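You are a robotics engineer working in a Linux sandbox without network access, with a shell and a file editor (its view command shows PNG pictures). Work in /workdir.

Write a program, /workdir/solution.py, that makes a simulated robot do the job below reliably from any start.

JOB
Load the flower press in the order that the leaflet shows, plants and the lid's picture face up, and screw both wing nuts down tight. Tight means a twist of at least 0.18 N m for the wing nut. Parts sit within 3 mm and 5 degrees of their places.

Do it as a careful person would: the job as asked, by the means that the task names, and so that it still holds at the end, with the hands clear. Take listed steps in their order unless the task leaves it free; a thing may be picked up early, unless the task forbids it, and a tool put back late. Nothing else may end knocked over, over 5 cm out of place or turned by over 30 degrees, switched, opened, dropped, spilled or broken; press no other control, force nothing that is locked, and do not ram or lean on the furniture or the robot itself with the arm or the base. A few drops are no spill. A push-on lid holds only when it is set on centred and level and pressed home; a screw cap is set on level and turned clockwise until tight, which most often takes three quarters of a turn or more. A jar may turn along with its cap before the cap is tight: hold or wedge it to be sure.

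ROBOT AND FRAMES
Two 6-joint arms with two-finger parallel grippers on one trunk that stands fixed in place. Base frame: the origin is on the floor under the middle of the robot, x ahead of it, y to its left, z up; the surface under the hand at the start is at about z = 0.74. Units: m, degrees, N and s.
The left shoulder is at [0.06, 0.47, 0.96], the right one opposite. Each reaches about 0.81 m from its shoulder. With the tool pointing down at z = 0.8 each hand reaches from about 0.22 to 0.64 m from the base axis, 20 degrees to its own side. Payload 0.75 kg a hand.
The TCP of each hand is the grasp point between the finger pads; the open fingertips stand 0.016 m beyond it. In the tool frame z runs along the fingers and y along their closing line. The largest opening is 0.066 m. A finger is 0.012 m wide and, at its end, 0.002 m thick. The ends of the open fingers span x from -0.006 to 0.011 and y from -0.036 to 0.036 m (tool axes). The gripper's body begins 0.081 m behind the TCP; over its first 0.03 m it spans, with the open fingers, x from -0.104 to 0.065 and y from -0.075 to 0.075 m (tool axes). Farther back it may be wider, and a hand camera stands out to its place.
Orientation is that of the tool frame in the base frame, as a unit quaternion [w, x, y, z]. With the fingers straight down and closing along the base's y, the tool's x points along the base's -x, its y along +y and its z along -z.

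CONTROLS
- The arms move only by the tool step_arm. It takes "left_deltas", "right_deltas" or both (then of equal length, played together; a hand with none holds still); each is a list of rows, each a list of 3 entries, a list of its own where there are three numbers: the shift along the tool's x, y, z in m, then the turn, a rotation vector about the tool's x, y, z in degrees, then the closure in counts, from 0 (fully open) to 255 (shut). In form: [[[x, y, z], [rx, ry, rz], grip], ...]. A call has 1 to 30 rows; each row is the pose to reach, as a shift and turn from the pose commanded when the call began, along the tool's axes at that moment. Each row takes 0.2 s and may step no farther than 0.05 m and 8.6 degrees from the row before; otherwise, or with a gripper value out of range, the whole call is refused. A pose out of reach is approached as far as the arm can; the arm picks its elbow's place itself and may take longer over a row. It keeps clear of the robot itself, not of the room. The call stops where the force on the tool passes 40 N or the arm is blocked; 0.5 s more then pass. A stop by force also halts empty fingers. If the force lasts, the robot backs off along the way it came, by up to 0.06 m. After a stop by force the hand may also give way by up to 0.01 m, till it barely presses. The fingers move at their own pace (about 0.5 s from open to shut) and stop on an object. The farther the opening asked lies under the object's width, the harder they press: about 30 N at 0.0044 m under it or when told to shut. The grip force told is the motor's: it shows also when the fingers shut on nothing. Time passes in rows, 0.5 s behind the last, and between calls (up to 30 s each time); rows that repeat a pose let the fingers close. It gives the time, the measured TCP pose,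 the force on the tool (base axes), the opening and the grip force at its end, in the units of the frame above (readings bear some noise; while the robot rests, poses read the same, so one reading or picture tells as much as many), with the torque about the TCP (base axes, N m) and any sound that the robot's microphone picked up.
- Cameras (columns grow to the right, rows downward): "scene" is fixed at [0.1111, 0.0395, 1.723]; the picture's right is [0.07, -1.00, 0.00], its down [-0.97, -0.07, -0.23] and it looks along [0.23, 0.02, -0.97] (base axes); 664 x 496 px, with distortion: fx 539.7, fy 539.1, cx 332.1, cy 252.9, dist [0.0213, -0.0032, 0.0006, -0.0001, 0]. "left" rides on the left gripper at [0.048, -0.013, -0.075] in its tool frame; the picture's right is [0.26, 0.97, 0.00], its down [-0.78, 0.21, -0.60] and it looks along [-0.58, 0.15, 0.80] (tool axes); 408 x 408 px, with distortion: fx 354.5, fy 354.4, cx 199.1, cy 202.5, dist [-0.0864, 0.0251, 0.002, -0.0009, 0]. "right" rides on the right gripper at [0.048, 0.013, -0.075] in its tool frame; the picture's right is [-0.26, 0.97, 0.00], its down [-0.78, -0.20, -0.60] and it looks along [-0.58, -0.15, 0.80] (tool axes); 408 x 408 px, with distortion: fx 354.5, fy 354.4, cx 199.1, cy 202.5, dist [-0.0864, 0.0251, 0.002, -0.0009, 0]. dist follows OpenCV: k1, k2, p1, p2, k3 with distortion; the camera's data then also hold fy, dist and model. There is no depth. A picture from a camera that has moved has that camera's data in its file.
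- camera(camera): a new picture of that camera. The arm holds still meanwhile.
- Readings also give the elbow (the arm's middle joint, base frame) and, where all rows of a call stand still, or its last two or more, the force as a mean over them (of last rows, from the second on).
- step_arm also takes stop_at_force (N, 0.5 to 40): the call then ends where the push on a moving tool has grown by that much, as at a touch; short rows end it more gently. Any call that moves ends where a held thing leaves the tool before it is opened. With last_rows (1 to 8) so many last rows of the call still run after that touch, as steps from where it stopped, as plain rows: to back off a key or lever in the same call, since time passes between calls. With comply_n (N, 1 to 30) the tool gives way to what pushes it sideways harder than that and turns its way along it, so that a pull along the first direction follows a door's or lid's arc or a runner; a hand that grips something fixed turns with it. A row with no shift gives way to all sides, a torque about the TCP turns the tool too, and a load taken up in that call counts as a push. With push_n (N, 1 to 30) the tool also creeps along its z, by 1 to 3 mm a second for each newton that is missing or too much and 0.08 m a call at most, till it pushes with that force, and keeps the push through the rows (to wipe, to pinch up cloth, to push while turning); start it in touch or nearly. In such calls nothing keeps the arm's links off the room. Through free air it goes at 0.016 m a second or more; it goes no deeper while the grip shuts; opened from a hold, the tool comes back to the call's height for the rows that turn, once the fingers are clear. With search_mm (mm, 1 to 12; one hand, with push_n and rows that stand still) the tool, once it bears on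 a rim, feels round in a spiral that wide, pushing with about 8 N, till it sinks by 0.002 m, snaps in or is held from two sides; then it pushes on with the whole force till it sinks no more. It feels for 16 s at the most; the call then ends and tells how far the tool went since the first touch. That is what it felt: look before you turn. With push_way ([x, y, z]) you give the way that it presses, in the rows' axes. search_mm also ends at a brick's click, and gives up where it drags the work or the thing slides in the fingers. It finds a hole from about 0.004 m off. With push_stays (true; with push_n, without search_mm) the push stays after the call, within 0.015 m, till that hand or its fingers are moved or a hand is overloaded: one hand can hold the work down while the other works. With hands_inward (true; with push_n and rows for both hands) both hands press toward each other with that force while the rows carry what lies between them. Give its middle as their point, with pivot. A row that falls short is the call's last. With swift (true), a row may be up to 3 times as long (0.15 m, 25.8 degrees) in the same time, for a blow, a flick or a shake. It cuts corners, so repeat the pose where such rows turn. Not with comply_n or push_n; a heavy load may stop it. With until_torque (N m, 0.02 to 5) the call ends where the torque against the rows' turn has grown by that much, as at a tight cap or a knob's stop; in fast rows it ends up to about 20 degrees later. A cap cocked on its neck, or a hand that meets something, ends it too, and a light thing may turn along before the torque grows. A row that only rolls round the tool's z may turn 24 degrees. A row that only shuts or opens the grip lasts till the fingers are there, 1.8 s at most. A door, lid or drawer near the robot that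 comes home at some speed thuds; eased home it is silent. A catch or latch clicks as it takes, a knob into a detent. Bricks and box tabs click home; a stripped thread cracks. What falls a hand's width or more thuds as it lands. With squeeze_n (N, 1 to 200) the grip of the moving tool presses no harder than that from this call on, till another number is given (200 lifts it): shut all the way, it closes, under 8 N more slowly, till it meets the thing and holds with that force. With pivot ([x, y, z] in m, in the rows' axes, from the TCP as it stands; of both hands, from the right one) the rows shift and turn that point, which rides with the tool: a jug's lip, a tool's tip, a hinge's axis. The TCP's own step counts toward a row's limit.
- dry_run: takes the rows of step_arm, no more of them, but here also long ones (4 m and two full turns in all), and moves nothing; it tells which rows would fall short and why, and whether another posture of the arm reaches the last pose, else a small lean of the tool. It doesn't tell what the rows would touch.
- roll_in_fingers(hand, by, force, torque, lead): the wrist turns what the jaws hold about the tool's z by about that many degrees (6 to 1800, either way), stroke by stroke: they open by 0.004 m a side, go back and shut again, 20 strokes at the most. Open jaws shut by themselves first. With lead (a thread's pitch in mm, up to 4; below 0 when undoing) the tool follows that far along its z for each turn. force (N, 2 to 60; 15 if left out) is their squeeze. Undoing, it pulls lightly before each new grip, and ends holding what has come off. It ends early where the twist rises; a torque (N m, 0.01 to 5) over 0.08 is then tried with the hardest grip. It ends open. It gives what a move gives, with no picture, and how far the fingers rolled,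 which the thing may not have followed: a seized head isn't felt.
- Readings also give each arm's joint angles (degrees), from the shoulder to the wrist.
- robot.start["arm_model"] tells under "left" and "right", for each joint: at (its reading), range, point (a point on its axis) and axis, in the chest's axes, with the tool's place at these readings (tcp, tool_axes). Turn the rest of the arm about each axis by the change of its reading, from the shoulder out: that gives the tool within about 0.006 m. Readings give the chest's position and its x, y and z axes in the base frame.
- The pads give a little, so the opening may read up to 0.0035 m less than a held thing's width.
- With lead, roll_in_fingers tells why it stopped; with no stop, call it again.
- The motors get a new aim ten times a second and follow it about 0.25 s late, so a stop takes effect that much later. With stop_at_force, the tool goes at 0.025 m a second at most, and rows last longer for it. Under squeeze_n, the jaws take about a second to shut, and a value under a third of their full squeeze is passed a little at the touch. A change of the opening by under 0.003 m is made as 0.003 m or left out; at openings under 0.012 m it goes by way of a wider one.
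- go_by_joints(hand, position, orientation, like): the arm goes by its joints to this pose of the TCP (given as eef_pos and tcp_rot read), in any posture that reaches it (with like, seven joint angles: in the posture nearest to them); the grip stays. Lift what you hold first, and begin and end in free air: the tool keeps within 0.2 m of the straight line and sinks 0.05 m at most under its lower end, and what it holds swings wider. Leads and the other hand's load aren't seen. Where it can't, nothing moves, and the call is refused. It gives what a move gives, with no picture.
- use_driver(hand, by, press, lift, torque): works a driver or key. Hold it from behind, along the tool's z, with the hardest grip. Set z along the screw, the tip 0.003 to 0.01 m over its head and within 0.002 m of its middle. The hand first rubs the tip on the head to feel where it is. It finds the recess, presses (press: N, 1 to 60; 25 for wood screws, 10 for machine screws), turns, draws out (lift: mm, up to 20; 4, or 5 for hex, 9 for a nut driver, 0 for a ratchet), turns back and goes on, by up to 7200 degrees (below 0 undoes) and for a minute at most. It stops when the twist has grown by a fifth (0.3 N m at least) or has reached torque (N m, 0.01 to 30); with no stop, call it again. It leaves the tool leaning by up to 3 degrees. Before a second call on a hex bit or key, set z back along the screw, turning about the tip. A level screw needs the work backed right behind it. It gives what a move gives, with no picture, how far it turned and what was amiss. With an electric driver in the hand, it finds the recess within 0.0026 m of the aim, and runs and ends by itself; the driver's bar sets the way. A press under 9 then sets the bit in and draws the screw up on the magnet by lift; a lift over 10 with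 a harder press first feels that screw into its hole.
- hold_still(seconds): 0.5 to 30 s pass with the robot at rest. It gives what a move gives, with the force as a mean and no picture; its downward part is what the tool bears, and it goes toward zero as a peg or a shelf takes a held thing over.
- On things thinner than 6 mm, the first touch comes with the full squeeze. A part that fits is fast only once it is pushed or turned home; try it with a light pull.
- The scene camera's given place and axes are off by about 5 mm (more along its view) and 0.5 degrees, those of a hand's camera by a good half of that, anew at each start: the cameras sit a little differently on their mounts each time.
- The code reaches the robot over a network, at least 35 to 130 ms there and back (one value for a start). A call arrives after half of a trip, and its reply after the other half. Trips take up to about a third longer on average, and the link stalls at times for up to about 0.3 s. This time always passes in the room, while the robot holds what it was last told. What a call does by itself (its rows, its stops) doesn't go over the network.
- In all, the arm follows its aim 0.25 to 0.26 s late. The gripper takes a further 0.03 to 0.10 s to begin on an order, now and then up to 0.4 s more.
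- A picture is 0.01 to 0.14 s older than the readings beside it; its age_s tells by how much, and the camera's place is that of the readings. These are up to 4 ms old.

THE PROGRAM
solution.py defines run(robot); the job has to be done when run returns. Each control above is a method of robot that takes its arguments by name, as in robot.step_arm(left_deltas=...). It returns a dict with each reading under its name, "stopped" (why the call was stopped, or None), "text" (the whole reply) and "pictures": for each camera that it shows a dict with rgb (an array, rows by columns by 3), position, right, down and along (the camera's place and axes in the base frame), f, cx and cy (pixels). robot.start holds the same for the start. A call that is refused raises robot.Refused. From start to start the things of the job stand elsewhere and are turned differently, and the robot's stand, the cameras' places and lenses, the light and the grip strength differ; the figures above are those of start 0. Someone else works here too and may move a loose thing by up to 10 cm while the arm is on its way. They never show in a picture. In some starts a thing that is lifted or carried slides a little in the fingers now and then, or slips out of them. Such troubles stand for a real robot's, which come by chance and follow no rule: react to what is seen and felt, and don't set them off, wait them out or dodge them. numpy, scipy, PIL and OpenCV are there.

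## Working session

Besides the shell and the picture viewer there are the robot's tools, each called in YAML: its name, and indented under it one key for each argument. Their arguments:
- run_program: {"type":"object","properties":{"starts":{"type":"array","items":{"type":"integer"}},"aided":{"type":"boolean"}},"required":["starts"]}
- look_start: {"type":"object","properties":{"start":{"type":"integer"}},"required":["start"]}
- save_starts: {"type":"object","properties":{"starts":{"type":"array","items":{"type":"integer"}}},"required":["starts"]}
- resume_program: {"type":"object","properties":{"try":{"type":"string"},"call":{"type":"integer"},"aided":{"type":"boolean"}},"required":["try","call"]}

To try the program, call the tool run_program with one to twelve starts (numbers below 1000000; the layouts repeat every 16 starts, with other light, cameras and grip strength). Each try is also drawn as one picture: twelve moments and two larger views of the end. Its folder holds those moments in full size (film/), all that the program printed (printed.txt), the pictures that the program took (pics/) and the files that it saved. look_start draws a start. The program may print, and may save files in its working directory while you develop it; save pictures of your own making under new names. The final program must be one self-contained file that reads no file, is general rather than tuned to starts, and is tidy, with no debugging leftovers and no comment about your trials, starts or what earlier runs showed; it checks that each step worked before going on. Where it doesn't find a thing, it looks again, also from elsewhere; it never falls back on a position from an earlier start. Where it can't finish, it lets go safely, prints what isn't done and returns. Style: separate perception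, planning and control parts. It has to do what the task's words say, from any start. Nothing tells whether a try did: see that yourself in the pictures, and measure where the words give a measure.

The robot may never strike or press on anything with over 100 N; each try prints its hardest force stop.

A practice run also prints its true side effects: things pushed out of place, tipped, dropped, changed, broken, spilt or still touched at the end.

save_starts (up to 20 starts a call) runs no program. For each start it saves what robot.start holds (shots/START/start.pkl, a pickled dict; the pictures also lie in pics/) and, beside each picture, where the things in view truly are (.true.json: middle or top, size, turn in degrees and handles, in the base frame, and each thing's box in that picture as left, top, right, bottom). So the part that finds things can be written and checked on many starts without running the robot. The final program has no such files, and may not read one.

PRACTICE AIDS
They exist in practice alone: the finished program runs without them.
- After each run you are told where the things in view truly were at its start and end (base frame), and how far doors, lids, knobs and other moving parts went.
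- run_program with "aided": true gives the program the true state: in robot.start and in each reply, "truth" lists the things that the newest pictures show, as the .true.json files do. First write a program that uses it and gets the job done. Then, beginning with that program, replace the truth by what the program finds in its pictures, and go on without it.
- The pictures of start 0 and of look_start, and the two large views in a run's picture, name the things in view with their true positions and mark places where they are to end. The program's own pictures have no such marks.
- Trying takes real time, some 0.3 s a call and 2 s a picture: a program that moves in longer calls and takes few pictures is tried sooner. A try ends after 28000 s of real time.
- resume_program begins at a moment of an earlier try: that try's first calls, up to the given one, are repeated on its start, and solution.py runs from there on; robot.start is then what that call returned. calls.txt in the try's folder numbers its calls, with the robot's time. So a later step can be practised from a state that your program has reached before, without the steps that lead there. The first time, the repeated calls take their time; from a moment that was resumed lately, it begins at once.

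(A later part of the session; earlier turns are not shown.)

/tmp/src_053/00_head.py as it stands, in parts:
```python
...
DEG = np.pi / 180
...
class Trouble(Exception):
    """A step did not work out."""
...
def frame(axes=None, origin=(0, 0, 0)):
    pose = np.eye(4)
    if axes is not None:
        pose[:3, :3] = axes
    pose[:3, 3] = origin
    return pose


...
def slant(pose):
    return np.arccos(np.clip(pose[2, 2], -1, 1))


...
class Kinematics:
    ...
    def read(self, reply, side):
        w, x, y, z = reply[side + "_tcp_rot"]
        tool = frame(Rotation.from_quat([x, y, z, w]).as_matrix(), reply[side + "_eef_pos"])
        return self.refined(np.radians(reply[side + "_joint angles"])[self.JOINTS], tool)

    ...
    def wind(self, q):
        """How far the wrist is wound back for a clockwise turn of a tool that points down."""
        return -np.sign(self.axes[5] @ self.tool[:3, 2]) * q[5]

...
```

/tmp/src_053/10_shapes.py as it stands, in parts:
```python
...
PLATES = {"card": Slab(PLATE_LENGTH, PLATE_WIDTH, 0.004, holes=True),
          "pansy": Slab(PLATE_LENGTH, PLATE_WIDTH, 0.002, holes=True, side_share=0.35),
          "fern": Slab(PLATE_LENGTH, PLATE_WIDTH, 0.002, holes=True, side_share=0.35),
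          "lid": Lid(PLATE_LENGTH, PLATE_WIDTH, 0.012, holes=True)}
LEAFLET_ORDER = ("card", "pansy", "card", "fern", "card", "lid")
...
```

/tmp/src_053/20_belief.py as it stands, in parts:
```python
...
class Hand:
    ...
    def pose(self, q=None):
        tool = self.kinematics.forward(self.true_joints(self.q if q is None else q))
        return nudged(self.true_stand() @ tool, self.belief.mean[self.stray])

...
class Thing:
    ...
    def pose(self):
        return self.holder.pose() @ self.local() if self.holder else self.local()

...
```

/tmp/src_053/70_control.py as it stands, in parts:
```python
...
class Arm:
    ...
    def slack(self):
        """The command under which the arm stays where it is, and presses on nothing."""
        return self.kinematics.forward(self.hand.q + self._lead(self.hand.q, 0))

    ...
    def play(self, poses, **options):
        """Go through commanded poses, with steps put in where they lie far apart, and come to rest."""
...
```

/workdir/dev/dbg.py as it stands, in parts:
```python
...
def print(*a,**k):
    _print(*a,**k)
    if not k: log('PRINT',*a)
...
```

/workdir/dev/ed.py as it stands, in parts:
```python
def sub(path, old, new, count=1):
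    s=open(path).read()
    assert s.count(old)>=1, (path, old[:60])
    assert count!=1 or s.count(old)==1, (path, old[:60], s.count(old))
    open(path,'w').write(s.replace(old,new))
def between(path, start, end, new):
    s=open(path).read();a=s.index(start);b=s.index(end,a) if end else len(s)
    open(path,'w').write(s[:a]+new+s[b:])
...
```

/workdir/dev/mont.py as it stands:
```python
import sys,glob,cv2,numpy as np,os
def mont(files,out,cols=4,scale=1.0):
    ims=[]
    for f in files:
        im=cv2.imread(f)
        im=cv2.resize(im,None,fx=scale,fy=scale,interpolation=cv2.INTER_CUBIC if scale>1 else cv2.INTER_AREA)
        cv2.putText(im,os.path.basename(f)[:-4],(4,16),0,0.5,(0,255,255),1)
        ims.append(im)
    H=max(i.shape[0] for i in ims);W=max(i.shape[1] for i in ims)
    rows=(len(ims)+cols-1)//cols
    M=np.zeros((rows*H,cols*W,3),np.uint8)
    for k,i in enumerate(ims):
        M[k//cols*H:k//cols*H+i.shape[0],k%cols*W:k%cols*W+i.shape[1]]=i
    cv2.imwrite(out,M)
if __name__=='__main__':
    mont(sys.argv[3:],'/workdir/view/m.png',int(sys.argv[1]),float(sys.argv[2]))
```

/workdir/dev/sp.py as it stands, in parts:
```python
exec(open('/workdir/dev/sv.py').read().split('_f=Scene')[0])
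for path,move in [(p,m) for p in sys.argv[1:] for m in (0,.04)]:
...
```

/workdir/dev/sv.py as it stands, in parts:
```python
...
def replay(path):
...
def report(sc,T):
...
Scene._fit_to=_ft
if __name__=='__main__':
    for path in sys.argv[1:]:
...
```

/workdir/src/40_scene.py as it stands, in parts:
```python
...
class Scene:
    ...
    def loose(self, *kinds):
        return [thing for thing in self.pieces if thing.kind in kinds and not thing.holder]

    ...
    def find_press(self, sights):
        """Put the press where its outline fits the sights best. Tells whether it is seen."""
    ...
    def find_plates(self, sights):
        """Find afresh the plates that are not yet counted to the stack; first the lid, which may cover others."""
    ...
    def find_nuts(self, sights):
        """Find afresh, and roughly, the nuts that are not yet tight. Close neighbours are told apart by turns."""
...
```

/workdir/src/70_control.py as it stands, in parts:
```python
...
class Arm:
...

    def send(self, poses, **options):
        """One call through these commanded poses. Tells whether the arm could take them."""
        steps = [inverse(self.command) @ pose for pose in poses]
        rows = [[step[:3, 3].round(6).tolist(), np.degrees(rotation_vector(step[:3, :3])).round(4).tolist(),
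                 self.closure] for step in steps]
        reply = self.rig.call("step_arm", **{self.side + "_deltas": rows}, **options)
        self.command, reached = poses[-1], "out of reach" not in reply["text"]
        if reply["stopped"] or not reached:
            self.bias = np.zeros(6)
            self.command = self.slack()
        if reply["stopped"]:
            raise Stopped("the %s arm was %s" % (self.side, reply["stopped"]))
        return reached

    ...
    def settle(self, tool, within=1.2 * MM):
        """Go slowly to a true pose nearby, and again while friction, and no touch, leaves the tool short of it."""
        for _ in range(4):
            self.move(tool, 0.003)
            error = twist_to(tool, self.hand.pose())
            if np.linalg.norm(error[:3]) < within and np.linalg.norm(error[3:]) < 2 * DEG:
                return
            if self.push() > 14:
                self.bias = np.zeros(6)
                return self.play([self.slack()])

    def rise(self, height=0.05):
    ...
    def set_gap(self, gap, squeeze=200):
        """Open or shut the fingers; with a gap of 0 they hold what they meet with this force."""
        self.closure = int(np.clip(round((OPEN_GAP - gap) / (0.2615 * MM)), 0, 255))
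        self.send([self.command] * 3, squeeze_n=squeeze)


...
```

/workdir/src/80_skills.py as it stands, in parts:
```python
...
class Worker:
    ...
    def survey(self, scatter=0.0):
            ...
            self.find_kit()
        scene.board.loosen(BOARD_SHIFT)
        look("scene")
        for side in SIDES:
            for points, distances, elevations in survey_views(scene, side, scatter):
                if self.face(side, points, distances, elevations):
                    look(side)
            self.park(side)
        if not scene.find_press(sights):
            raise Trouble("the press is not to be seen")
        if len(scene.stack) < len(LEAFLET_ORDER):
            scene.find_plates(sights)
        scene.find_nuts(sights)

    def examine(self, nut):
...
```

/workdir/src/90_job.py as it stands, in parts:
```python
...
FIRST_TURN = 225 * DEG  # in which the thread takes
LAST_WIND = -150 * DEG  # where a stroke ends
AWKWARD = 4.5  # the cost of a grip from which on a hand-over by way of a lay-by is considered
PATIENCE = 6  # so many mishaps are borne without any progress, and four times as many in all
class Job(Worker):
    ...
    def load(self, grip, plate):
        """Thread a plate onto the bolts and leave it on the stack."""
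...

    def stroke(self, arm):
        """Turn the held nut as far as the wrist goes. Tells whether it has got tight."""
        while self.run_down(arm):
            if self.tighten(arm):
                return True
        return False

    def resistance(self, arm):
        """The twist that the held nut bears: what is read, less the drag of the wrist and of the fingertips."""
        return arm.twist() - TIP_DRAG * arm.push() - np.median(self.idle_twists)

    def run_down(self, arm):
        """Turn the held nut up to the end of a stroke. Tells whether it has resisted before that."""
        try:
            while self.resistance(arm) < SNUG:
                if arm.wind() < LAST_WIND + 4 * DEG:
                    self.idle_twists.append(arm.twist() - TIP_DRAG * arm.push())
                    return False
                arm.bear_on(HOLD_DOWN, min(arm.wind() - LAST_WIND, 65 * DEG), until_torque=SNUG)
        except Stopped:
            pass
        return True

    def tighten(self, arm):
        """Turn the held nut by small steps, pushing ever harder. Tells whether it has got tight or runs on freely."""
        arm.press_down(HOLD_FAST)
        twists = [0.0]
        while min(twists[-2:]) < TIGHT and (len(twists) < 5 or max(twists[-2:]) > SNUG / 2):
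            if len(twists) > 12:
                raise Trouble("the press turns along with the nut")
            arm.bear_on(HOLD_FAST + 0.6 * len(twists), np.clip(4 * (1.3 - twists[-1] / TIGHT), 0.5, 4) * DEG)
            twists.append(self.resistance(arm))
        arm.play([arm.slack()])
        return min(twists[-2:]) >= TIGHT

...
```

```bash
cd /workdir; cp -r src /tmp/src_054; cat > /tmp/e.py <<'E'
exec(open('dev/ed.py').read())
sub(K,'''        if not scene.find_press(sights):
            raise Trouble("the press is not to be seen")
        if len(scene.stack) < len(LEAFLET_ORDER):
            scene.find_plates(sights)
        scene.find_nuts(sights)
''','''        seen = scene.find_press(sights)
        if len(scene.stack) < len(LEAFLET_ORDER):
            scene.find_plates(sights)  # one of them may lie on the bolts' tips and hide the press
        if not (seen or scene.find_press(sights)):
            raise Trouble("the press is not to be seen")
        scene.find_nuts(sights)
''')
sub(C,'''        self.send([self.command] * 3, squeeze_n=squeeze)
''','''        place = self.command[:3, 3]
        if not self.send([self.command] * 3, squeeze_n=squeeze):  # it falls short only by leaning under its push
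            self.command = frame(self.command[:3, :3], place)
''')
sub(C,'''    def send(self, poses, **options):
''','''    def relax(self):
        self.play([self.slack()])

    def send(self, poses, **options):
''')
sub(C,'''                return self.play([self.slack()])
''','''                return self.relax()
''')
sub(J,'''LAST_WIND = -150 * DEG  # where a stroke ends
''','''STROKE = 165 * DEG  # a stroke is at least that long, and ends with the wrist within these winds:
STROKE_ENDS = (-150 * DEG, -90 * DEG)
''')
between(J,'''    def stroke(self, arm):''','''    def resistance(self, arm):''','''    def stroke(self, arm):
        """Turn the held nut by one stroke of the wrist. Tells whether it has got tight."""
        end = np.clip(arm.wind() - STROKE, *STROKE_ENDS)
        while self.run_down(arm, end):
            if self.tighten(arm):
                return True
        arm.relax()
        return False

''')
sub(J,'''    def run_down(self, arm):
        """Turn the held nut up to the end of a stroke. Tells whether it has resisted before that."""''','''    def run_down(self, arm, end):
        """Turn the held nut until the wrist is at the end of its stroke. Tells whether it has resisted before."""''')
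sub(J,'arm.wind() < LAST_WIND + 4 * DEG','arm.wind() < end + 4 * DEG')
sub(J,'arm.wind() - LAST_WIND','arm.wind() - end')
sub(J,'''        arm.play([arm.slack()])
''','''        arm.relax()
''')
E
cat dev/ed.py; python3 /tmp/e.py; diff -r /tmp/src_054 src; export OMP_NUM_THREADS=1; cat > /tmp/sv2.py <<'E'
exec(open('/workdir/dev/sv.py').read().split("if __name__")[0])
for path in sys.argv[1:]:
    sc,sights,T=replay(path)
    seen=sc.find_press(sights)
    if len(sc.stack)<6: sc.find_plates(sights)
    r2=seen or sc.find_press(sights)
    sc.find_nuts(sights)
    print(path[-28:-4],seen,r2,report(sc,T),[(p.kind,(p.pose()[:3,3]*1000).round(),round(slant(p.pose())/DEG)) for p in sc.loose(*PLATES)],flush=True)
E
ls runs/054_start173/survey*; V=1 python3 /tmp/sv2.py runs/054_start173/survey0201.pkl
```

```text
def sub(path, old, new, count=1):
    s=open(path).read()
    assert s.count(old)>=1, (path, old[:60])
    assert count!=1 or s.count(old)==1, (path, old[:60], s.count(old))
    open(path,'w').write(s.replace(old,new))
def between(path, start, end, new):
    s=open(path).read();a=s.index(start);b=s.index(end,a) if end else len(s)
    open(path,'w').write(s[:a]+new+s[b:])
H,SH,B,F,S,P,PP,PN,C,K,J=['/workdir/src/'+n+'.py' for n in '00_head 10_shapes 20_belief 30_find 40_scene 50_plan 55_plan_plates 57_plan_nuts 70_control 80_skills 90_job'.split()]
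diff -r /tmp/src_054/70_control.py src/70_control.py
26a27,29
>     def relax(self):
>         self.play([self.slack()])
> 
111c114
<                 return self.play([self.slack()])
---
>                 return self.relax()
203c206,208
<         self.send([self.command] * 3, squeeze_n=squeeze)
---
>         place = self.command[:3, 3]
>         if not self.send([self.command] * 3, squeeze_n=squeeze):  # it falls short only by leaning under its push
>             self.command = frame(self.command[:3, :3], place)
diff -r /tmp/src_054/80_skills.py src/80_skills.py
87,88c87
<         if not scene.find_press(sights):
<             raise Trouble("the press is not to be seen")
---
>         seen = scene.find_press(sights)
90c89,91
<             scene.find_plates(sights)
---
>             scene.find_plates(sights)  # one of them may lie on the bolts' tips and hide the press
>         if not (seen or scene.find_press(sights)):
>             raise Trouble("the press is not to be seen")
diff -r /tmp/src_054/90_job.py src/90_job.py
13c13,14
< LAST_WIND = -150 * DEG  # where a stroke ends
---
> STROKE = 165 * DEG  # a stroke is at least that long, and ends with the wrist within these winds:
> STROKE_ENDS = (-150 * DEG, -90 * DEG)
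222,223c223,225
<         """Turn the held nut as far as the wrist goes. Tells whether it has got tight."""
<         while self.run_down(arm):
---
>         """Turn the held nut by one stroke of the wrist. Tells whether it has got tight."""
>         end = np.clip(arm.wind() - STROKE, *STROKE_ENDS)
>         while self.run_down(arm, end):
225a228
>         arm.relax()
232,233c235,236
<     def run_down(self, arm):
<         """Turn the held nut up to the end of a stroke. Tells whether it has resisted before that."""
---
>     def run_down(self, arm, end):
>         """Turn the held nut until the wrist is at the end of its stroke. Tells whether it has resisted before."""
236c239
<                 if arm.wind() < LAST_WIND + 4 * DEG:
---
>                 if arm.wind() < end + 4 * DEG:
239c242
<                 arm.bear_on(HOLD_DOWN, min(arm.wind() - LAST_WIND, 65 * DEG), until_torque=SNUG)
---
>                 arm.bear_on(HOLD_DOWN, min(arm.wind() - end, 65 * DEG), until_torque=SNUG)
253c256
<         arm.play([arm.slack()])
---
>         arm.relax()
runs/054_start173/survey0000.pkl
runs/054_start173/survey0000_views.pkl
runs/054_start173/survey0084.pkl
runs/054_start173/survey0084_views.pkl
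runs/054_start173/survey0201.pkl
runs/054_start173/survey0201_views.pkl
runs/054_start173/survey0231.pkl
runs/054_start173/survey0231_views.pkl
runs/054_start173/survey0259.pkl
runs/054_start173/survey0259_views.pkl
runs/054_start173/survey0286.pkl
runs/054_start173/survey0286_views.pkl
runs/054_start173/survey0314.pkl
runs/054_start173/survey0314_views.pkl
    ['base', 'pansy'] [509.  49. 758.] 0.48
    ['base', 'pansy'] [509.  49. 758.] 0.46
    ['base', 'pansy'] [509.  49. 758.] 0.46
    ['base', 'pansy'] [418. -64. 758.] 0.32
    ['base', 'pansy'] [ 416. -172.  758.] 0.14
    ['base', 'pansy'] [ 364. -213.  758.] 0.13
    ['base', 'pansy'] [509.  49. 758.] 0.47
    ['lid'] [ 392. -210.  756.] 0.97
    ['card'] [593. 165. 759.] 0.96
    ['fern'] [421. -65. 758.] 1.00
    ['lid', 'card', 'fern'] [ 392. -210.  756.] 0.98
    ['base', 'pansy'] [509.  49. 758.] 0.47
    ['base', 'pansy'] [509.  49. 758.] 0.48
    ['base', 'pansy'] [509.  49. 758.] 0.47
    ['base', 'pansy'] [418. -64. 758.] 0.33
    ['base', 'pansy'] [ 418. -173.  758.] 0.15
    ['base', 'pansy'] [ 365. -213.  758.] 0.15
    ['base', 'pansy'] [509.  49. 758.] 0.46
/054_start173/survey0201 False False stack 2 **base[ 3 -2  0] y0 t0/0** lid card fern nut nut MISSING ['card'] [('lid', array([ 392., -210.,  756.]), 6), ('card', array([593., 165., 759.]), 0), ('fern', array([421., -65., 757.]), 0)]
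```

```bash
cd /workdir/runs/054_start173; awk '$1>=150 && $1<=232' log.txt | grep -v "aim\|miss\|pic cand" | cut -c1-200; ls v02[0-2]*; python3 - <<'E'
import pickle
V=pickle.load(open('survey0201_views.pkl','rb'))
for v in V:
    print(v['cam'],[(t['name'],[round(x*1000) for x in t['centre']],t['yaw'],t['tilt']) for t in v['truth'] if t['name'] in('corrugated card','flower press base','pansy blotter')])
E
```

```text
 150  352    pic left 0.91 222 | lid 50/63 fern 15/15 pansy 85/90
 150  352    pic right 0.92 504 | base 72/72 card 33/51 card 125/125 fern 82/82 pansy 99/111
 150  352      vs pansy[0 0 0] y0 t0/0 base[0 0 0] y0 t0/0
 150  352    AT [ 1.5  1.1 -4.3  1.5  1.6 -4.2]
 155  359    pic right 0.94 609 | base 69/69 card 43/61 card 126/126 fern 82/82 pansy 138/142 nut 38/38
 155  359    pic left 0.93 308 | base 31/31 lid 66/77 fern 36/36 pansy 86/90
 155  359      vs pansy[0 1 0] y0 t0/0 base[0 1 0] y0 t0/0
 155  359    SEAT pansy@[513  46 764] t0
 155  359    -> True
 155  359  LOAD grip(left w56 lean16 x-15 c2.1)->[512  47 768] t0 lean16 card@[332 165 759] t0
 155  359    TAKE card@[332 165 759] t0 grip(left w56 lean16 x-15 c2.1)->[512  47 768] t0 lean16
 161  376      pic left 0.92 461 | base 15/15 card 88/88 fern 142/142 pansy 17/17 nut 72/102
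 161  376      pic scene 0.96 1072 | base 86/86 lid 182/184 card 68/68 card 118/118 fern 142/142 pansy 129/130 nut 89/108
 161  376        vs card[0 0 0] y0 t0/0
 163  378      pic left 0.98 397 | base 18/18 card 96/96 fern 141/142 pansy 21/21
 163  378        vs card[0 0 0] y0 t0/0
 167  382      pic left 0.99 401 | base 17/17 card 99/99 fern 142/142 pansy 21/21
 169  385      pic left 0.99 357 | card 89/89 fern 142/142
 171  387      pic left 0.89 377 | card 81/89 fern 123/123 nut 70/103
 171  387        vs card[ 0 -1  0] y0 t0/0
 171  387    HOLD_OVER_BOLTS card@[336 163 805] t0 grip(left w56 lean16 x-15 c2.1)->[512  47 768] t0 lean16 [ 0. -0. 38.] 
 176  402      pic left 0.90 191 | lid 35/42 card 79/89 fern 28/28 nut 16/16
 176  402      pic right 0.91 538 | base 69/69 card 86/114 card 128/128 fern 67/67 pansy 101/108
 176  402        vs base[0 1 0] y0 t0/0 card[0 0 0] y-0 t0/0
 187  425      pic left 0.84 204 | lid 47/56 card 71/93
 187  425      pic right 0.79 378 | card 52/118 card 127/127 fern 71/71
 187  425        vs card[0 1 3] y-1 t1/2
 192  438      TEXT stopped in row 3 (left hand): the held thing left the tool; the commanded pose is now the measured one
 192  438      !! the left arm was stopped in row 3 (left hand): the held thing left the tool; the commanded pose is now the measured one
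 192  438    !! the left arm was stopped in row 3 (left hand): the held thing left the tool; the commanded pose is now the measured one
 192  438  PRINT Trying again, as the left arm was stopped in row 3 (left hand): the held thing left the tool; the commanded pose is now the measured one
 192  438  RECOVER
 201  458  SURVEY
 206  474    pic scene 0.90 1054 | lid 181/184 card 118/118 fern 142/142 pansy 51/130 nut 96/97 nut 89/109
 209  483    pic left 0.90 478 | card 88/94 fern 73/73 nut 81/95
 212  491    pic left 0.94 680 | lid 175/184 card 41/54 fern 142/142 nut 82/101
 215  498    pic left 0.86 587 | lid 165/172 card 32/32 fern 142/142 pansy 70/126 nut 75/99
 219  513    pic right 0.88 975 | lid 162/170 card 81/81 fern 142/142 pansy 44/142 nut 97/100 nut 95/104
 221  519    pic right 0.99 462 | card 100/100 fern 54/54 nut 101/101
 223  524    pic right 0.98 464 | card 98/103 fern 56/56 nut 85/89
 225  533    FIND_PRESS 
 225  533    -> False
 225  533    !! the press is not to be seen
 225  533  PRINT Trying again, as the press is not to be seen
 225  533  RECOVER
 231  547  SURVEY
v0206_scene.jpg
v0209_left.jpg
v0212_left.jpg
v0215_left.jpg
v0219_right.jpg
v0221_right.jpg
v0223_right.jpg
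scene [('flower press base', [506, 54, 769], -90.0, 0), ('corrugated card', [503, 53, 790], -90.0, 62), ('pansy blotter', [507, 53, 763], -90.0, 0), ('corrugated card', [507, 53, 760], -90.0, 0), ('corrugated card', [590, 170, 757], -89.0, 0)]
left [('flower press base', [506, 54, 769], -90.0, 0), ('corrugated card', [503, 53, 790], -90.0, 62), ('pansy blotter', [507, 53, 763], -90.0, 0), ('corrugated card', [507, 53, 760], -90.0, 0), ('corrugated card', [590, 170, 757], -89.0, 0)]
left [('flower press base', [506, 54, 769], -90.0, 0), ('corrugated card', [503, 53, 790], -90.0, 62), ('pansy blotter', [507, 53, 763], -90.0, 0), ('corrugated card', [507, 53, 760], -90.0, 0), ('corrugated card', [590, 170, 757], -89.0, 0)]
left [('flower press base', [506, 54, 769], -90.0, 0), ('corrugated card', [503, 53, 790], -90.0, 62), ('pansy blotter', [507, 53, 763], -90.0, 0), ('corrugated card', [507, 53, 760], -90.0, 0), ('corrugated card', [590, 170, 757], -89.0, 0)]
right [('flower press base', [506, 54, 769], -90.0, 0), ('corrugated card', [503, 53, 790], -90.0, 62), ('pansy blotter', [507, 53, 763], -90.0, 0), ('corrugated card', [507, 53, 760], -90.0, 0), ('corrugated card', [590, 170, 757], -89.0, 0)]
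right [('flower press base', [506, 54, 769], -90.0, 0), ('corrugated card', [503, 53, 790], -90.0, 62), ('pansy blotter', [507, 53, 763], -90.0, 0), ('corrugated card', [507, 53, 760], -90.0, 0), ('corrugated card', [590, 170, 757], -89.0, 0)]
right [('flower press base', [506, 54, 769], -90.0, 0), ('corrugated card', [503, 53, 790], -90.0, 62), ('pansy blotter', [507, 53, 763], -90.0, 0), ('corrugated card', [507, 53, 760], -90.0, 0), ('corrugated card', [590, 170, 757], -89.0, 0)]
```

```bash
cd /workdir; cat src/30_find.py
```

```text
# ======================================================================================================
# Perception II: finding things anywhere in pictures
# ======================================================================================================

# A colour is log(red / green), log(blue / green) and log(brightness), against the board's; then its tolerances
PALETTE = {"board": ((0, 0, 0), (0.06, 0.06, 0.4)),
           "table": ((-0.16, -0.28, 0.45), (0.06, 0.08, 0.35)),
           "wood": ((0.32, -0.63, 0.22), (0.08, 0.16, 0.33)),
           "white": ((0.04, -0.18, 0.95), (0.09, 0.15, 0.33)),
           "leaf": ((-0.23, -0.56, 0.42), (0.14, 0.22, 0.4)),
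           "teal": ((-0.30, -0.21, 0.58), (0.11, 0.08, 0.38)),
           "petal": ((0.6, 0.6, 0.1), (0.45, 0.45, 0.55))}
USUAL_BOARD_COLOUR = np.array([-0.02, 0.08, 4.33])
RED = len(PALETTE)


def grid(x, y, step, z=0.0):
    """Points over a level oblong, in rows along y and columns along x."""
    columns, rows = np.meshgrid(np.arange(x[0], x[1] + step / 2, step), np.arange(y[0], y[1] + step / 2, step))
    return np.dstack([columns, rows, np.full(rows.shape, z)])


class Pattern:
    """Patches of points in a thing's frame, each with a colour and how much that colour there speaks for the thing."""

    def __init__(self, *patches):
        self.points = np.vstack([points for points, _, _ in patches])
        self.colours = np.concatenate([np.full(len(p), list(PALETTE).index(colour)) for p, colour, _ in patches])
        self.weights = np.concatenate([np.full(len(p), weight / len(p)) for p, _, weight in patches])


def beside(shape, distance, every=2):
    """Points at a distance outside a slab's rim."""
    return (shape.points + distance * shape.normals)[shape.edge < 4][::every]


def plate_pattern(kind):
    shape = PLATES.get(kind, BASE)
    points = np.r_[grid((-0.063, 0.063), (-0.014, 0.014), 0.007).reshape(-1, 3), beside(shape, -0.004)]
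    x, y = points[:, :2].T / MM
    if kind == "fern":
        outside = np.maximum(np.abs(y) - 19 * (65 - x) / 120, -55 - x)
    else:
        outside = np.min([np.hypot(x - flower, y) for flower in (-42, 0, 42)], 0) - 17
    ground, figure = {"pansy": ("white", "petal"), "fern": ("white", "leaf"), "lid": ("teal", "white")}.get(
        kind, ("wood", "wood"))
    return Pattern((points[outside > 4], ground, 0.6), (points[outside < -3], figure, 0.4), (points, "board", -0.6),
                   (beside(shape, 0.005), ground, -0.4))


PATTERNS = {kind: plate_pattern(kind) for kind in list(PLATES) + ["base"]}
PATTERNS["kit"] = Pattern((apply(BOARD_PLACE, beside(BOARD, -0.008, 1)), "board", 0.6),
                          (apply(BOARD_PLACE, beside(BOARD, 0.008, 1)), "board", -0.6),
                          (beside(BASE, -0.006), "wood", 0.4), (beside(BASE, 0.008), "wood", -0.3))


class Sight:
    """A picture from a place that is taken as known: how like each colour its pixels are, where nothing hides them."""

    def __init__(self, view, screens):
        camera = view.camera.pose()
        self.view, self.screens, self.to_camera = copy.copy(view), screens, inverse(camera)
        self.view.camera = Thing(view.camera.belief, camera)
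        pixels = grid((2, view.size[0] - 2), (2, view.size[1] - 2), 4)[..., :2]
        ground = self.view.on_level(pixels, REST_Z)
        clear = ~hidden(screens, camera[:3, 3], ground, 4 * MM)
        self.clear = cv2.resize(np.float32(clear.reshape(pixels.shape[:2])), view.size.tolist())
        self.clear[[0, -1]] = self.clear[:, [0, -1]] = 0
        distances = np.linalg.norm(ground - camera[:3, 3], axis=1)
        smooth = cv2.GaussianBlur(view.image, (0, 0), 0.002 * view.focal[0] / np.percentile(distances, 25))
        red, green, blue = np.moveaxis(np.log(smooth + 8), -1, 0)
        colours = np.dstack([red - green, blue - green, (red + green + blue) / 3])
        on_table = clear & (np.linalg.norm(ground[:, :2] - WORK_MIDDLE, axis=1) < 0.3)
        colours -= self._board_colour(view.sample(pixels, colours).reshape(-1, 3)[on_table])
        maps = [np.exp(-0.5 * np.square((colours - mean) / width).sum(2)) for mean, width in PALETTE.values()]
        self.maps = np.float32(np.dstack(maps + [redness(view.image)]) * self.clear[..., None])

    def shift(self, change):
        """Go along with a change of the belief about where everything stands."""
        camera = change @ inverse(self.to_camera)
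        self.view.camera, self.to_camera = Thing(self.view.camera.belief, camera), inverse(camera)
        self.screens = [(solid, change @ pose) for solid, pose in self.screens]

    @staticmethod
    def _board_colour(colours):
        """The colour that this camera gives the board, judged from samples that are mostly of board and table."""
        means, widths = np.transpose([PALETTE["board"], PALETTE["table"]], (1, 0, 2))
        offsets, board = (colours[:, None] - means).reshape(-1, 3), USUAL_BOARD_COLOUR
        for slack in (2, 1.5, 1):
            weights = np.exp(-0.5 * np.square((offsets - board) / (slack * widths.mean(0))).sum(1))
            board = (weights @ offsets + 10 * board) / (weights.sum() + 10)
        return board


def likeness(sights, points, colours):
    """How like these colours the points look, on average over the sights that show them."""
    total, seen = 0, 0
    for sight in sights:
        pixels = np.clip(sight.view.pixels(apply(sight.to_camera, points)) + 0.5, 0, sight.view.size - 1).astype(int)
        total = total + sight.maps[pixels[..., 1], pixels[..., 0], colours]
        seen = seen + sight.clear[pixels[..., 1], pixels[..., 0]]
    return total / np.maximum(seen, 1)


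def rating(sights, pattern, poses):
    """From 0 to 1: how well a pattern agrees with the sights at each of the poses."""
    points = pattern.points @ poses[:, :3, :3].transpose(0, 2, 1) + poses[:, None, :3, 3]
    return likeness(sights, points, pattern.colours) @ pattern.weights


def scan(sights, pattern, area, yaws, count):
    """The level poses over a grid of points at which a pattern agrees best with the sights, well apart."""
    step = area[0, 1, 0] - area[0, 0, 0]
    charts = {colour: np.float32(likeness(sights, area, colour)) for colour in set(pattern.colours)}
    reach = int(np.linalg.norm(pattern.points, axis=1).max() / step) + 1
    responses = []
    for yaw in yaws:
        columns, rows = np.rint(apply(turn(z=yaw), pattern.points)[:, :2] / step).astype(int).T + reach
        kernels = np.zeros((len(PALETTE), 2 * reach + 1, 2 * reach + 1), np.float32)
        np.add.at(kernels, (pattern.colours, rows, columns), pattern.weights)
        responses.append(sum(cv2.filter2D(chart, -1, kernels[colour], borderType=cv2.BORDER_CONSTANT)
                             for colour, chart in charts.items()))
    response, best_yaw, poses = np.max(responses, 0), np.argmax(responses, 0), []
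    for _ in range(count):
        cell = np.unravel_index(response.argmax(), response.shape)
        poses.append(frame(origin=area[cell]) @ turn(z=yaws[best_yaw[cell]]))
        response[np.all(np.abs(apply(inverse(poses[-1]), area)[..., :2]) < (0.11, 0.04), -1)] = -1
    return poses


def seek(sights, pattern, pose, deviations, rng):
    """The pose near a given one at which a pattern agrees best with the sights, and how well it does."""
    def score(poses, _):
        surprise = np.square(twists_from(pose, poses) / (deviations + 1e-9)).sum(1)
        return rating(sights, pattern, poses) - 0.002 * surprise

    stages = ((0, 25, 0.5), (0, 15, 0.3), (0, 10, 0.2), (0, 6, 0.1), (0, 4, 0.05), (0, 1, 0))
    factor = np.diag(deviations)
    return anneal(score, scattered(np.tile(pose, (1200, 1, 1)), factor, rng), factor, stages, rng, population=400)


def red_spots(sights, area):
    """The middles of the red patches over a grid of points that are large enough for a nut, the largest first."""
    chart = cv2.GaussianBlur(np.float32(likeness(sights, area, RED)), (0, 0), 0.007 / (area[0, 1, 0] - area[0, 0, 0]))
    spots = []
    while chart.max() > 0.12:
        near = np.linalg.norm(area - area[np.unravel_index(chart.argmax(), chart.shape)], axis=2) < 0.028
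        spots.append(chart[near] @ area[near] / chart[near].sum())
        chart[near] = 0
    return spots


class Silhouette:
    """The red patch around a spot of one sight, less that of other nuts, to be compared with nut poses."""

    SIZE = 72

    def __init__(self, sight, spot, others):
        self.view, self.to_camera = sight.view, sight.to_camera
        self.step = self.view.focal[0] * 0.080 / max(apply(self.to_camera, spot)[2], 0.05) / self.SIZE
        self.corner = self.view.project(spot) - self.step * (self.SIZE - 1) / 2
        pixels = self.corner + self.step * grid((0, self.SIZE - 1), (0, self.SIZE - 1), 1)[..., :2]
        behind = hidden(sight.screens, inverse(self.to_camera)[:3, 3], self.view.on_level(pixels, spot[2]))
        self.clear = (self.view.shows(pixels) & ~behind.reshape(pixels.shape[:2])) * 1.0
        for pose in others:
            if np.linalg.norm(pose[:3, 3] - spot) < 0.09:
                self.clear *= 1 - cv2.dilate(self.mask(pose), np.ones((5, 5), np.uint8))
        self.red = redness(self.view.sample(pixels)) * self.clear

    def worth(self):
        """How much of the nut this sight shows, and how finely."""
        return self.red.sum() * self.step

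    def mask(self, pose):
        mask = np.zeros(self.clear.shape, np.uint8)
        for solid in NUT.solids:
            corners = (self.view.pixels(apply(self.to_camera @ pose, solid.corners)) - self.corner) / self.step
            cv2.fillConvexPoly(mask, cv2.convexHull((corners * 16).astype(np.int32)), 1, shift=4)
        return mask

    def overlap(self, pose):
        """Intersection and union of the patch and a nut at this pose."""
        mask = self.mask(pose)
        common = (mask * self.red).sum()
        return common, (mask * self.clear).sum() + self.red.sum() - common


def seek_nut(sights, poses, deviations, others, rng):
    """The pose of a nut, starting from some guesses, that best explains its red patches, and how well it does."""
    patches = [Silhouette(sight, apply(poses[0], NUT.middle), others) for sight in sights]
    patches = sorted((patch for patch in patches if patch.clear.any()), key=Silhouette.worth)[-4:]
    centred = frame(origin=-NUT.middle)

    def score(candidates, _):
        counts = np.array([np.sum([(0, 1)] + [p.overlap(pose @ centred) for p in patches], 0) for pose in candidates])
        return counts[:, 0] / counts[:, 1]

    stages = ((0, 20, 1.0), (0, 15, 0.7), (0, 10, 0.5), (0, 6, 0.3), (0, 4, 0.2), (0, 1, 0))
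    pose, match = anneal(score, np.array(poses) @ inverse(centred), np.diag(deviations), stages, rng, population=240)
    return pose @ centred, match


def find_nut(sights, spot, others, rng):
    """The pose of a nut with its middle near a spot, and how well it explains the sights.

    Standing, lying and upside down are searched apart, as their silhouettes can be much alike.
    """
    found = []
    for attitudes in ([(0, 0)], [(118, 0), (96, 11), (96, -11), (60, 0)], [(140, 0), (180, 0)]):
        guesses = [frame(origin=spot) @ turn(z=yaw * DEG) @ turn(x=tilt * DEG) @ turn(z=roll * DEG)
                   @ frame(origin=-NUT.middle) for tilt, roll in attitudes for yaw in range(0, 360, 15)]
        found.append(seek_nut(sights, guesses, spread(3, 9), others, rng))
    return max(found, key=lambda entry: entry[1])
```

```bash
cd /workdir/runs/054_start173; python3 ../../dev/mont.py 3 0.6 v0206_scene.jpg v0215_left.jpg v0219_right.jpg v0187_left.jpg v0187_right.jpg v0221_right.jpg 2>&1 | tail -2; ls v01[89]*; awk '$1>=186 && $1<=201' moves.txt | cut -c1-250
```

```text
cv2.error: OpenCV(4.12.0) /io/opencv/modules/imgproc/src/resize.cpp:4208: error: (-215:Assertion failed) !ssize.empty() in function 'resize'

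v0186_left.jpg
v0187_right.jpg
188 l n11 q [ 38.   53.4  53.1  13.5  63.7 -55.8] cmd-q [-0.2 -0.3 -1.7  0.4  0.2 -0. ] F [-3.5, 3.6, 0.9] gap 55.5 
189 l n11 q [ 38.1  53.7  52.7  13.5  63.8 -55.8] cmd-q [-0.2 -0.4 -1.4  0.3 -0.  -0.1] F [-4.4, 3.9, 0.4] gap 55.5 
190 l n11 q [ 37.9  53.3  53.4  13.5  63.3 -55.9] cmd-q [-0.1 -0.1 -1.9  0.4  0.4 -0. ] F [-4.1, 2.3, 1.1] gap 55.5 
191 l n11 q [ 38.   53.9  52.6  13.5  63.7 -55.9] cmd-q [-0.1 -0.6 -1.2  0.4  0.   0. ] F [-4.0, 3.0, 0.5] gap 55.5 
192 l n3 q [ 38.   53.8  51.5  14.2  65.9 -55.7] cmd-q [-0.4 -1.7 -1.   0.3  0.2  0.2] F [1.4, -2.1, -0.8] gap 43.8 stopped in row 3 (left hand): the held thing left the tool; the commanded pose is now the measured one
193 l n8 q [ 37.9  51.   47.7  13.4  72.5 -54.1] cmd-q [-0.2 -2.3 -1.1  0.   0.2  0.4] F [2.2, -2.1, -1.9] gap 10.8 
194 l n20 q [ 40.3  18.9 118.9  23.   33.9 -65.9] cmd-q [ 0.4 -1.6 -0.  -0.3 -0.3  0.1] F [1.7, -1.9, -1.0] gap 0.0 
195 l n11 q [ 40.5  24.3 119.8  27.2  27.7 -70.7] cmd-q [ 0.2  0.1 -0.3 -0.3 -0.  -0.1] F [-1.8, 2.5, 11.5] gap 0.0 
196 l n3 q [ 40.5  24.4 119.8  27.2  27.7 -70.7] cmd-q [ 0.2  0.1 -0.3 -0.4 -0.  -0.1] F [-1.9, 3.4, 12.8] gap 0.0 
197 l n8 q [ 40.4  17.3 118.6  21.4  35.7 -64.2] cmd-q [-0.2 -1.9 -0.9 -0.5  0.1  0.6] F [-0.2, 0.6, -2.4] gap 0.0 
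198 l n3 q [ 40.4  17.2 118.5  20.9  35.8 -63.6] cmd-q [-0.2 -1.8 -0.8 -0.   0.  -0. ] F [-0.1, -0.8, -2.2] gap 66.0 
199 r n3 q [17.9 67.3 44.3 91.4 75.5 87.8] cmd-q [ 0.2 -1.1 -0.7  0.5 -0.1  0.1] F [-0.3, -0.4, 0.8] gap 66.0 
200 r n8 q [17.9 61.3 47.  90.5 75.7 91.4] cmd-q [-0.1 -1.7 -1.6  0.1  0.3  1. ] F [5.8, 3.0, -1.7] gap 66.0 
201 r n3 q [17.9 61.3 47.  90.5 75.7 91.4] cmd-q [-0.1 -1.6 -1.6  0.1  0.3  1. ] F [5.6, 2.4, -1.2] gap 66.0 
```

View /workdir/view/m.png

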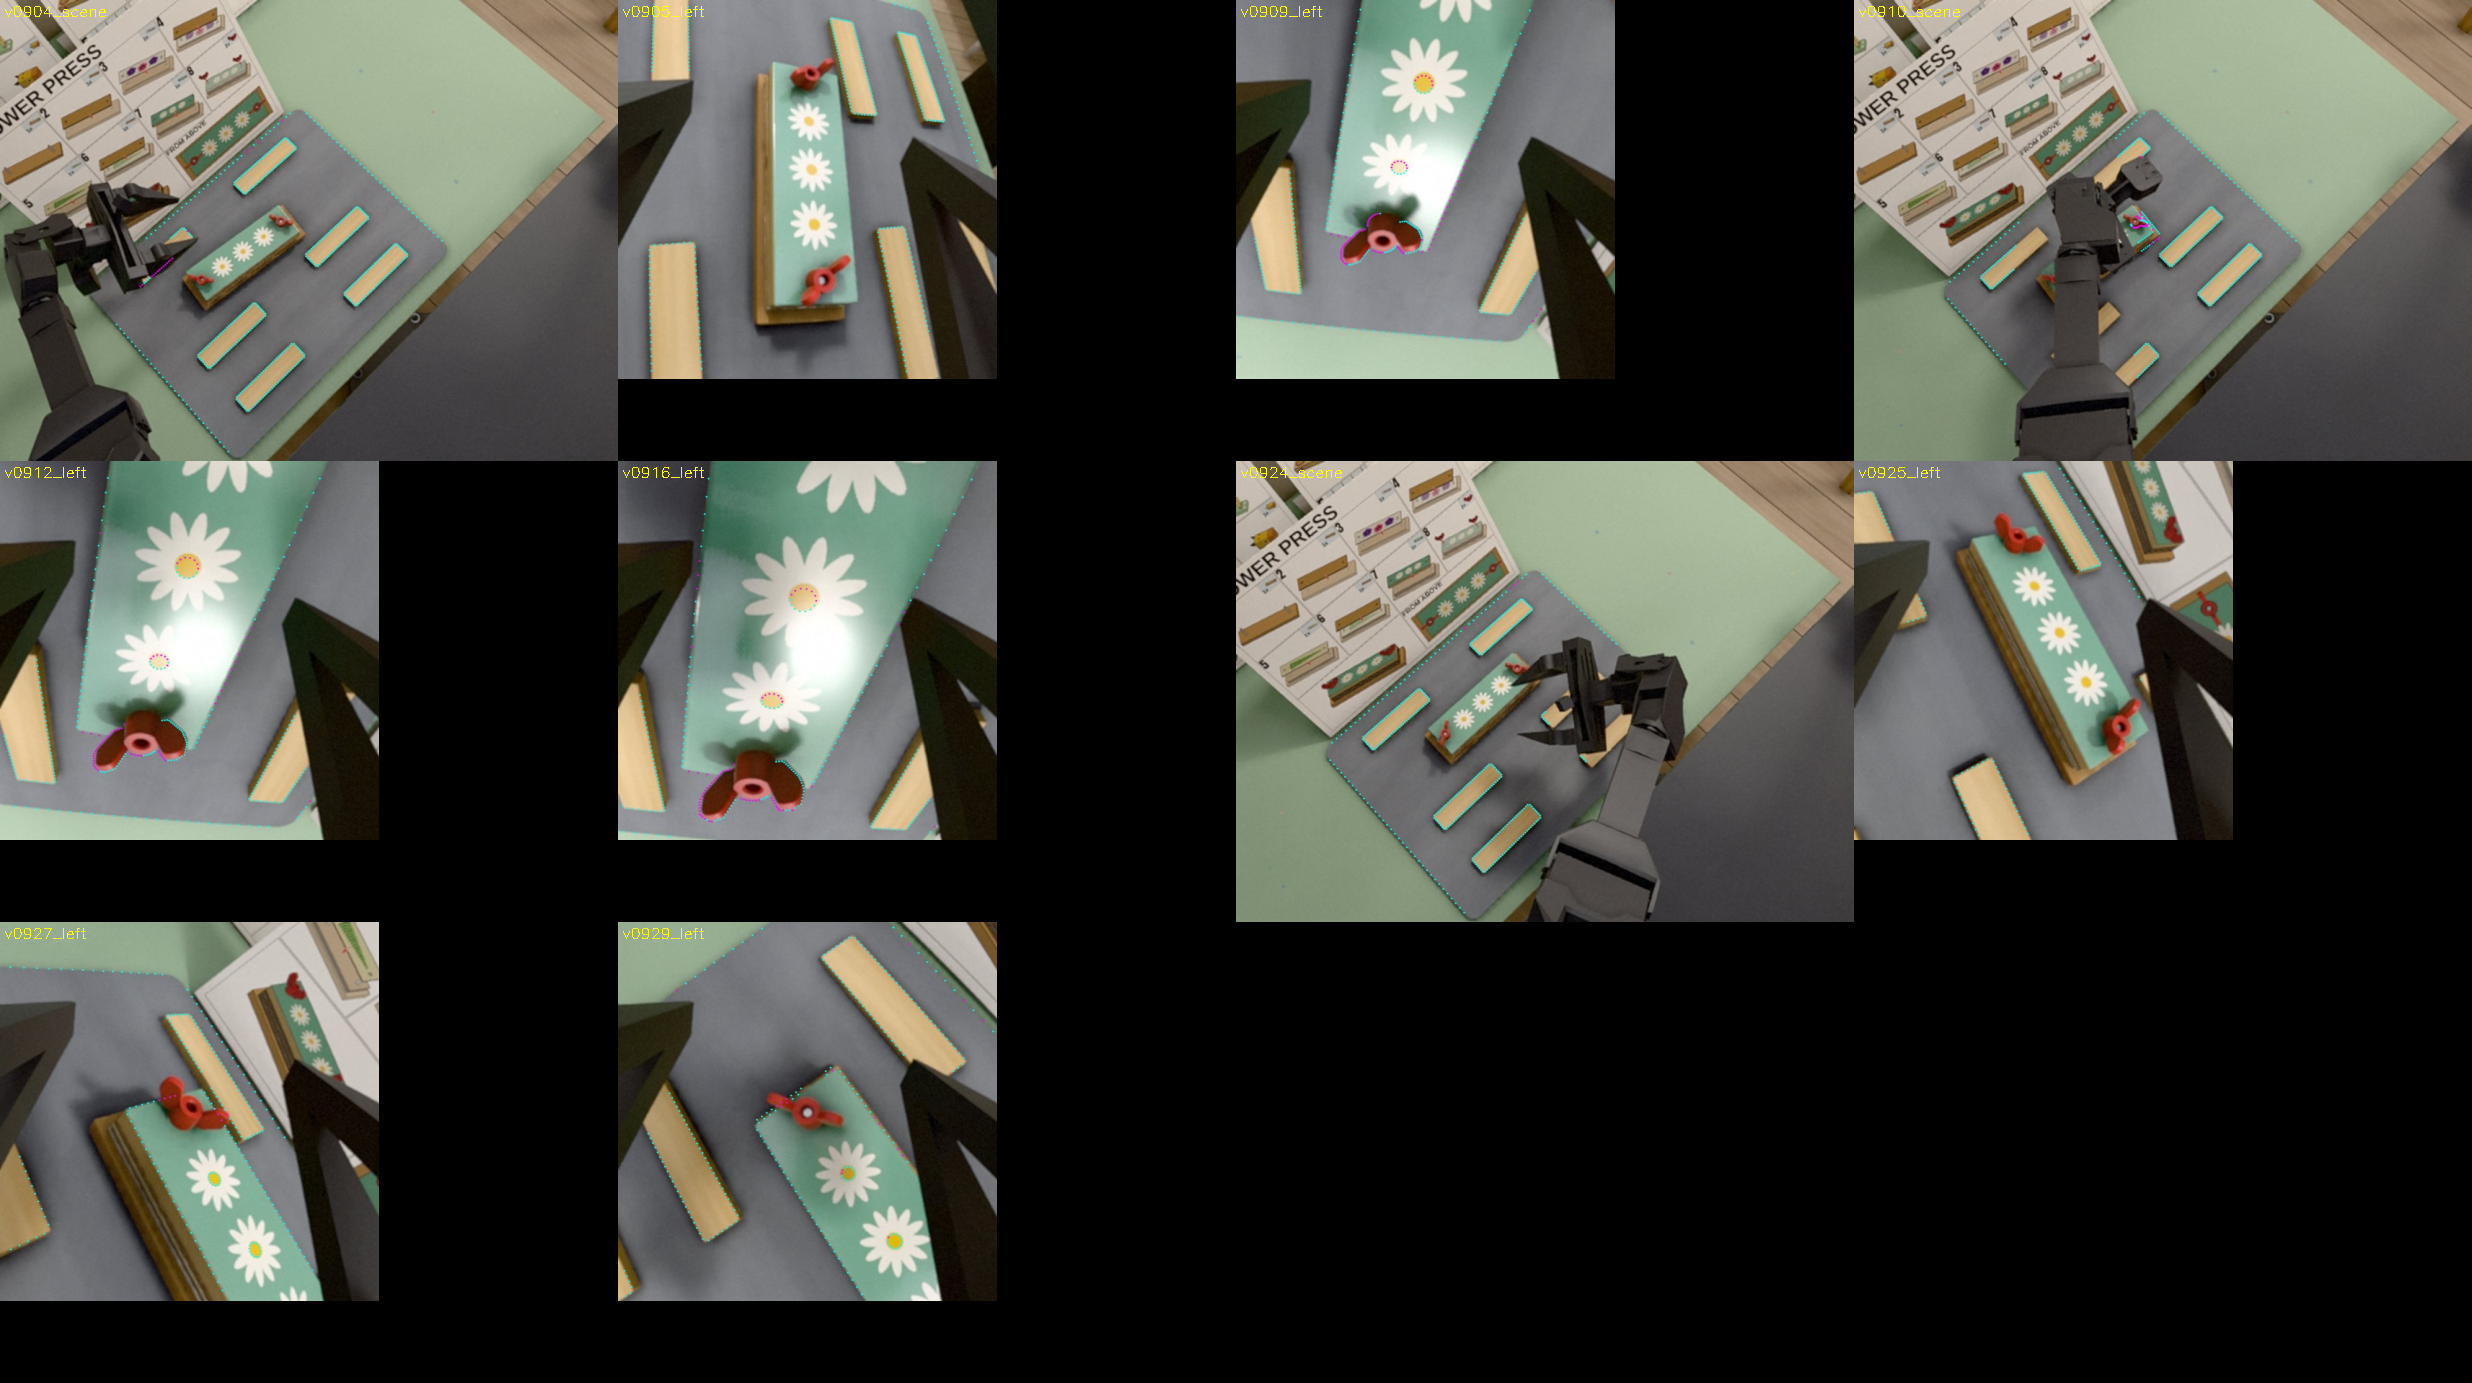

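```bash
cd /workdir/runs/054_start173; python3 ../../dev/mont.py 3 0.6 v0206_scene.jpg v0215_left.jpg v0219_right.jpg v0186_left.jpg v0187_right.jpg v0209_left.jpg 2>&1 | tail -2
```

```text
(no output)
```

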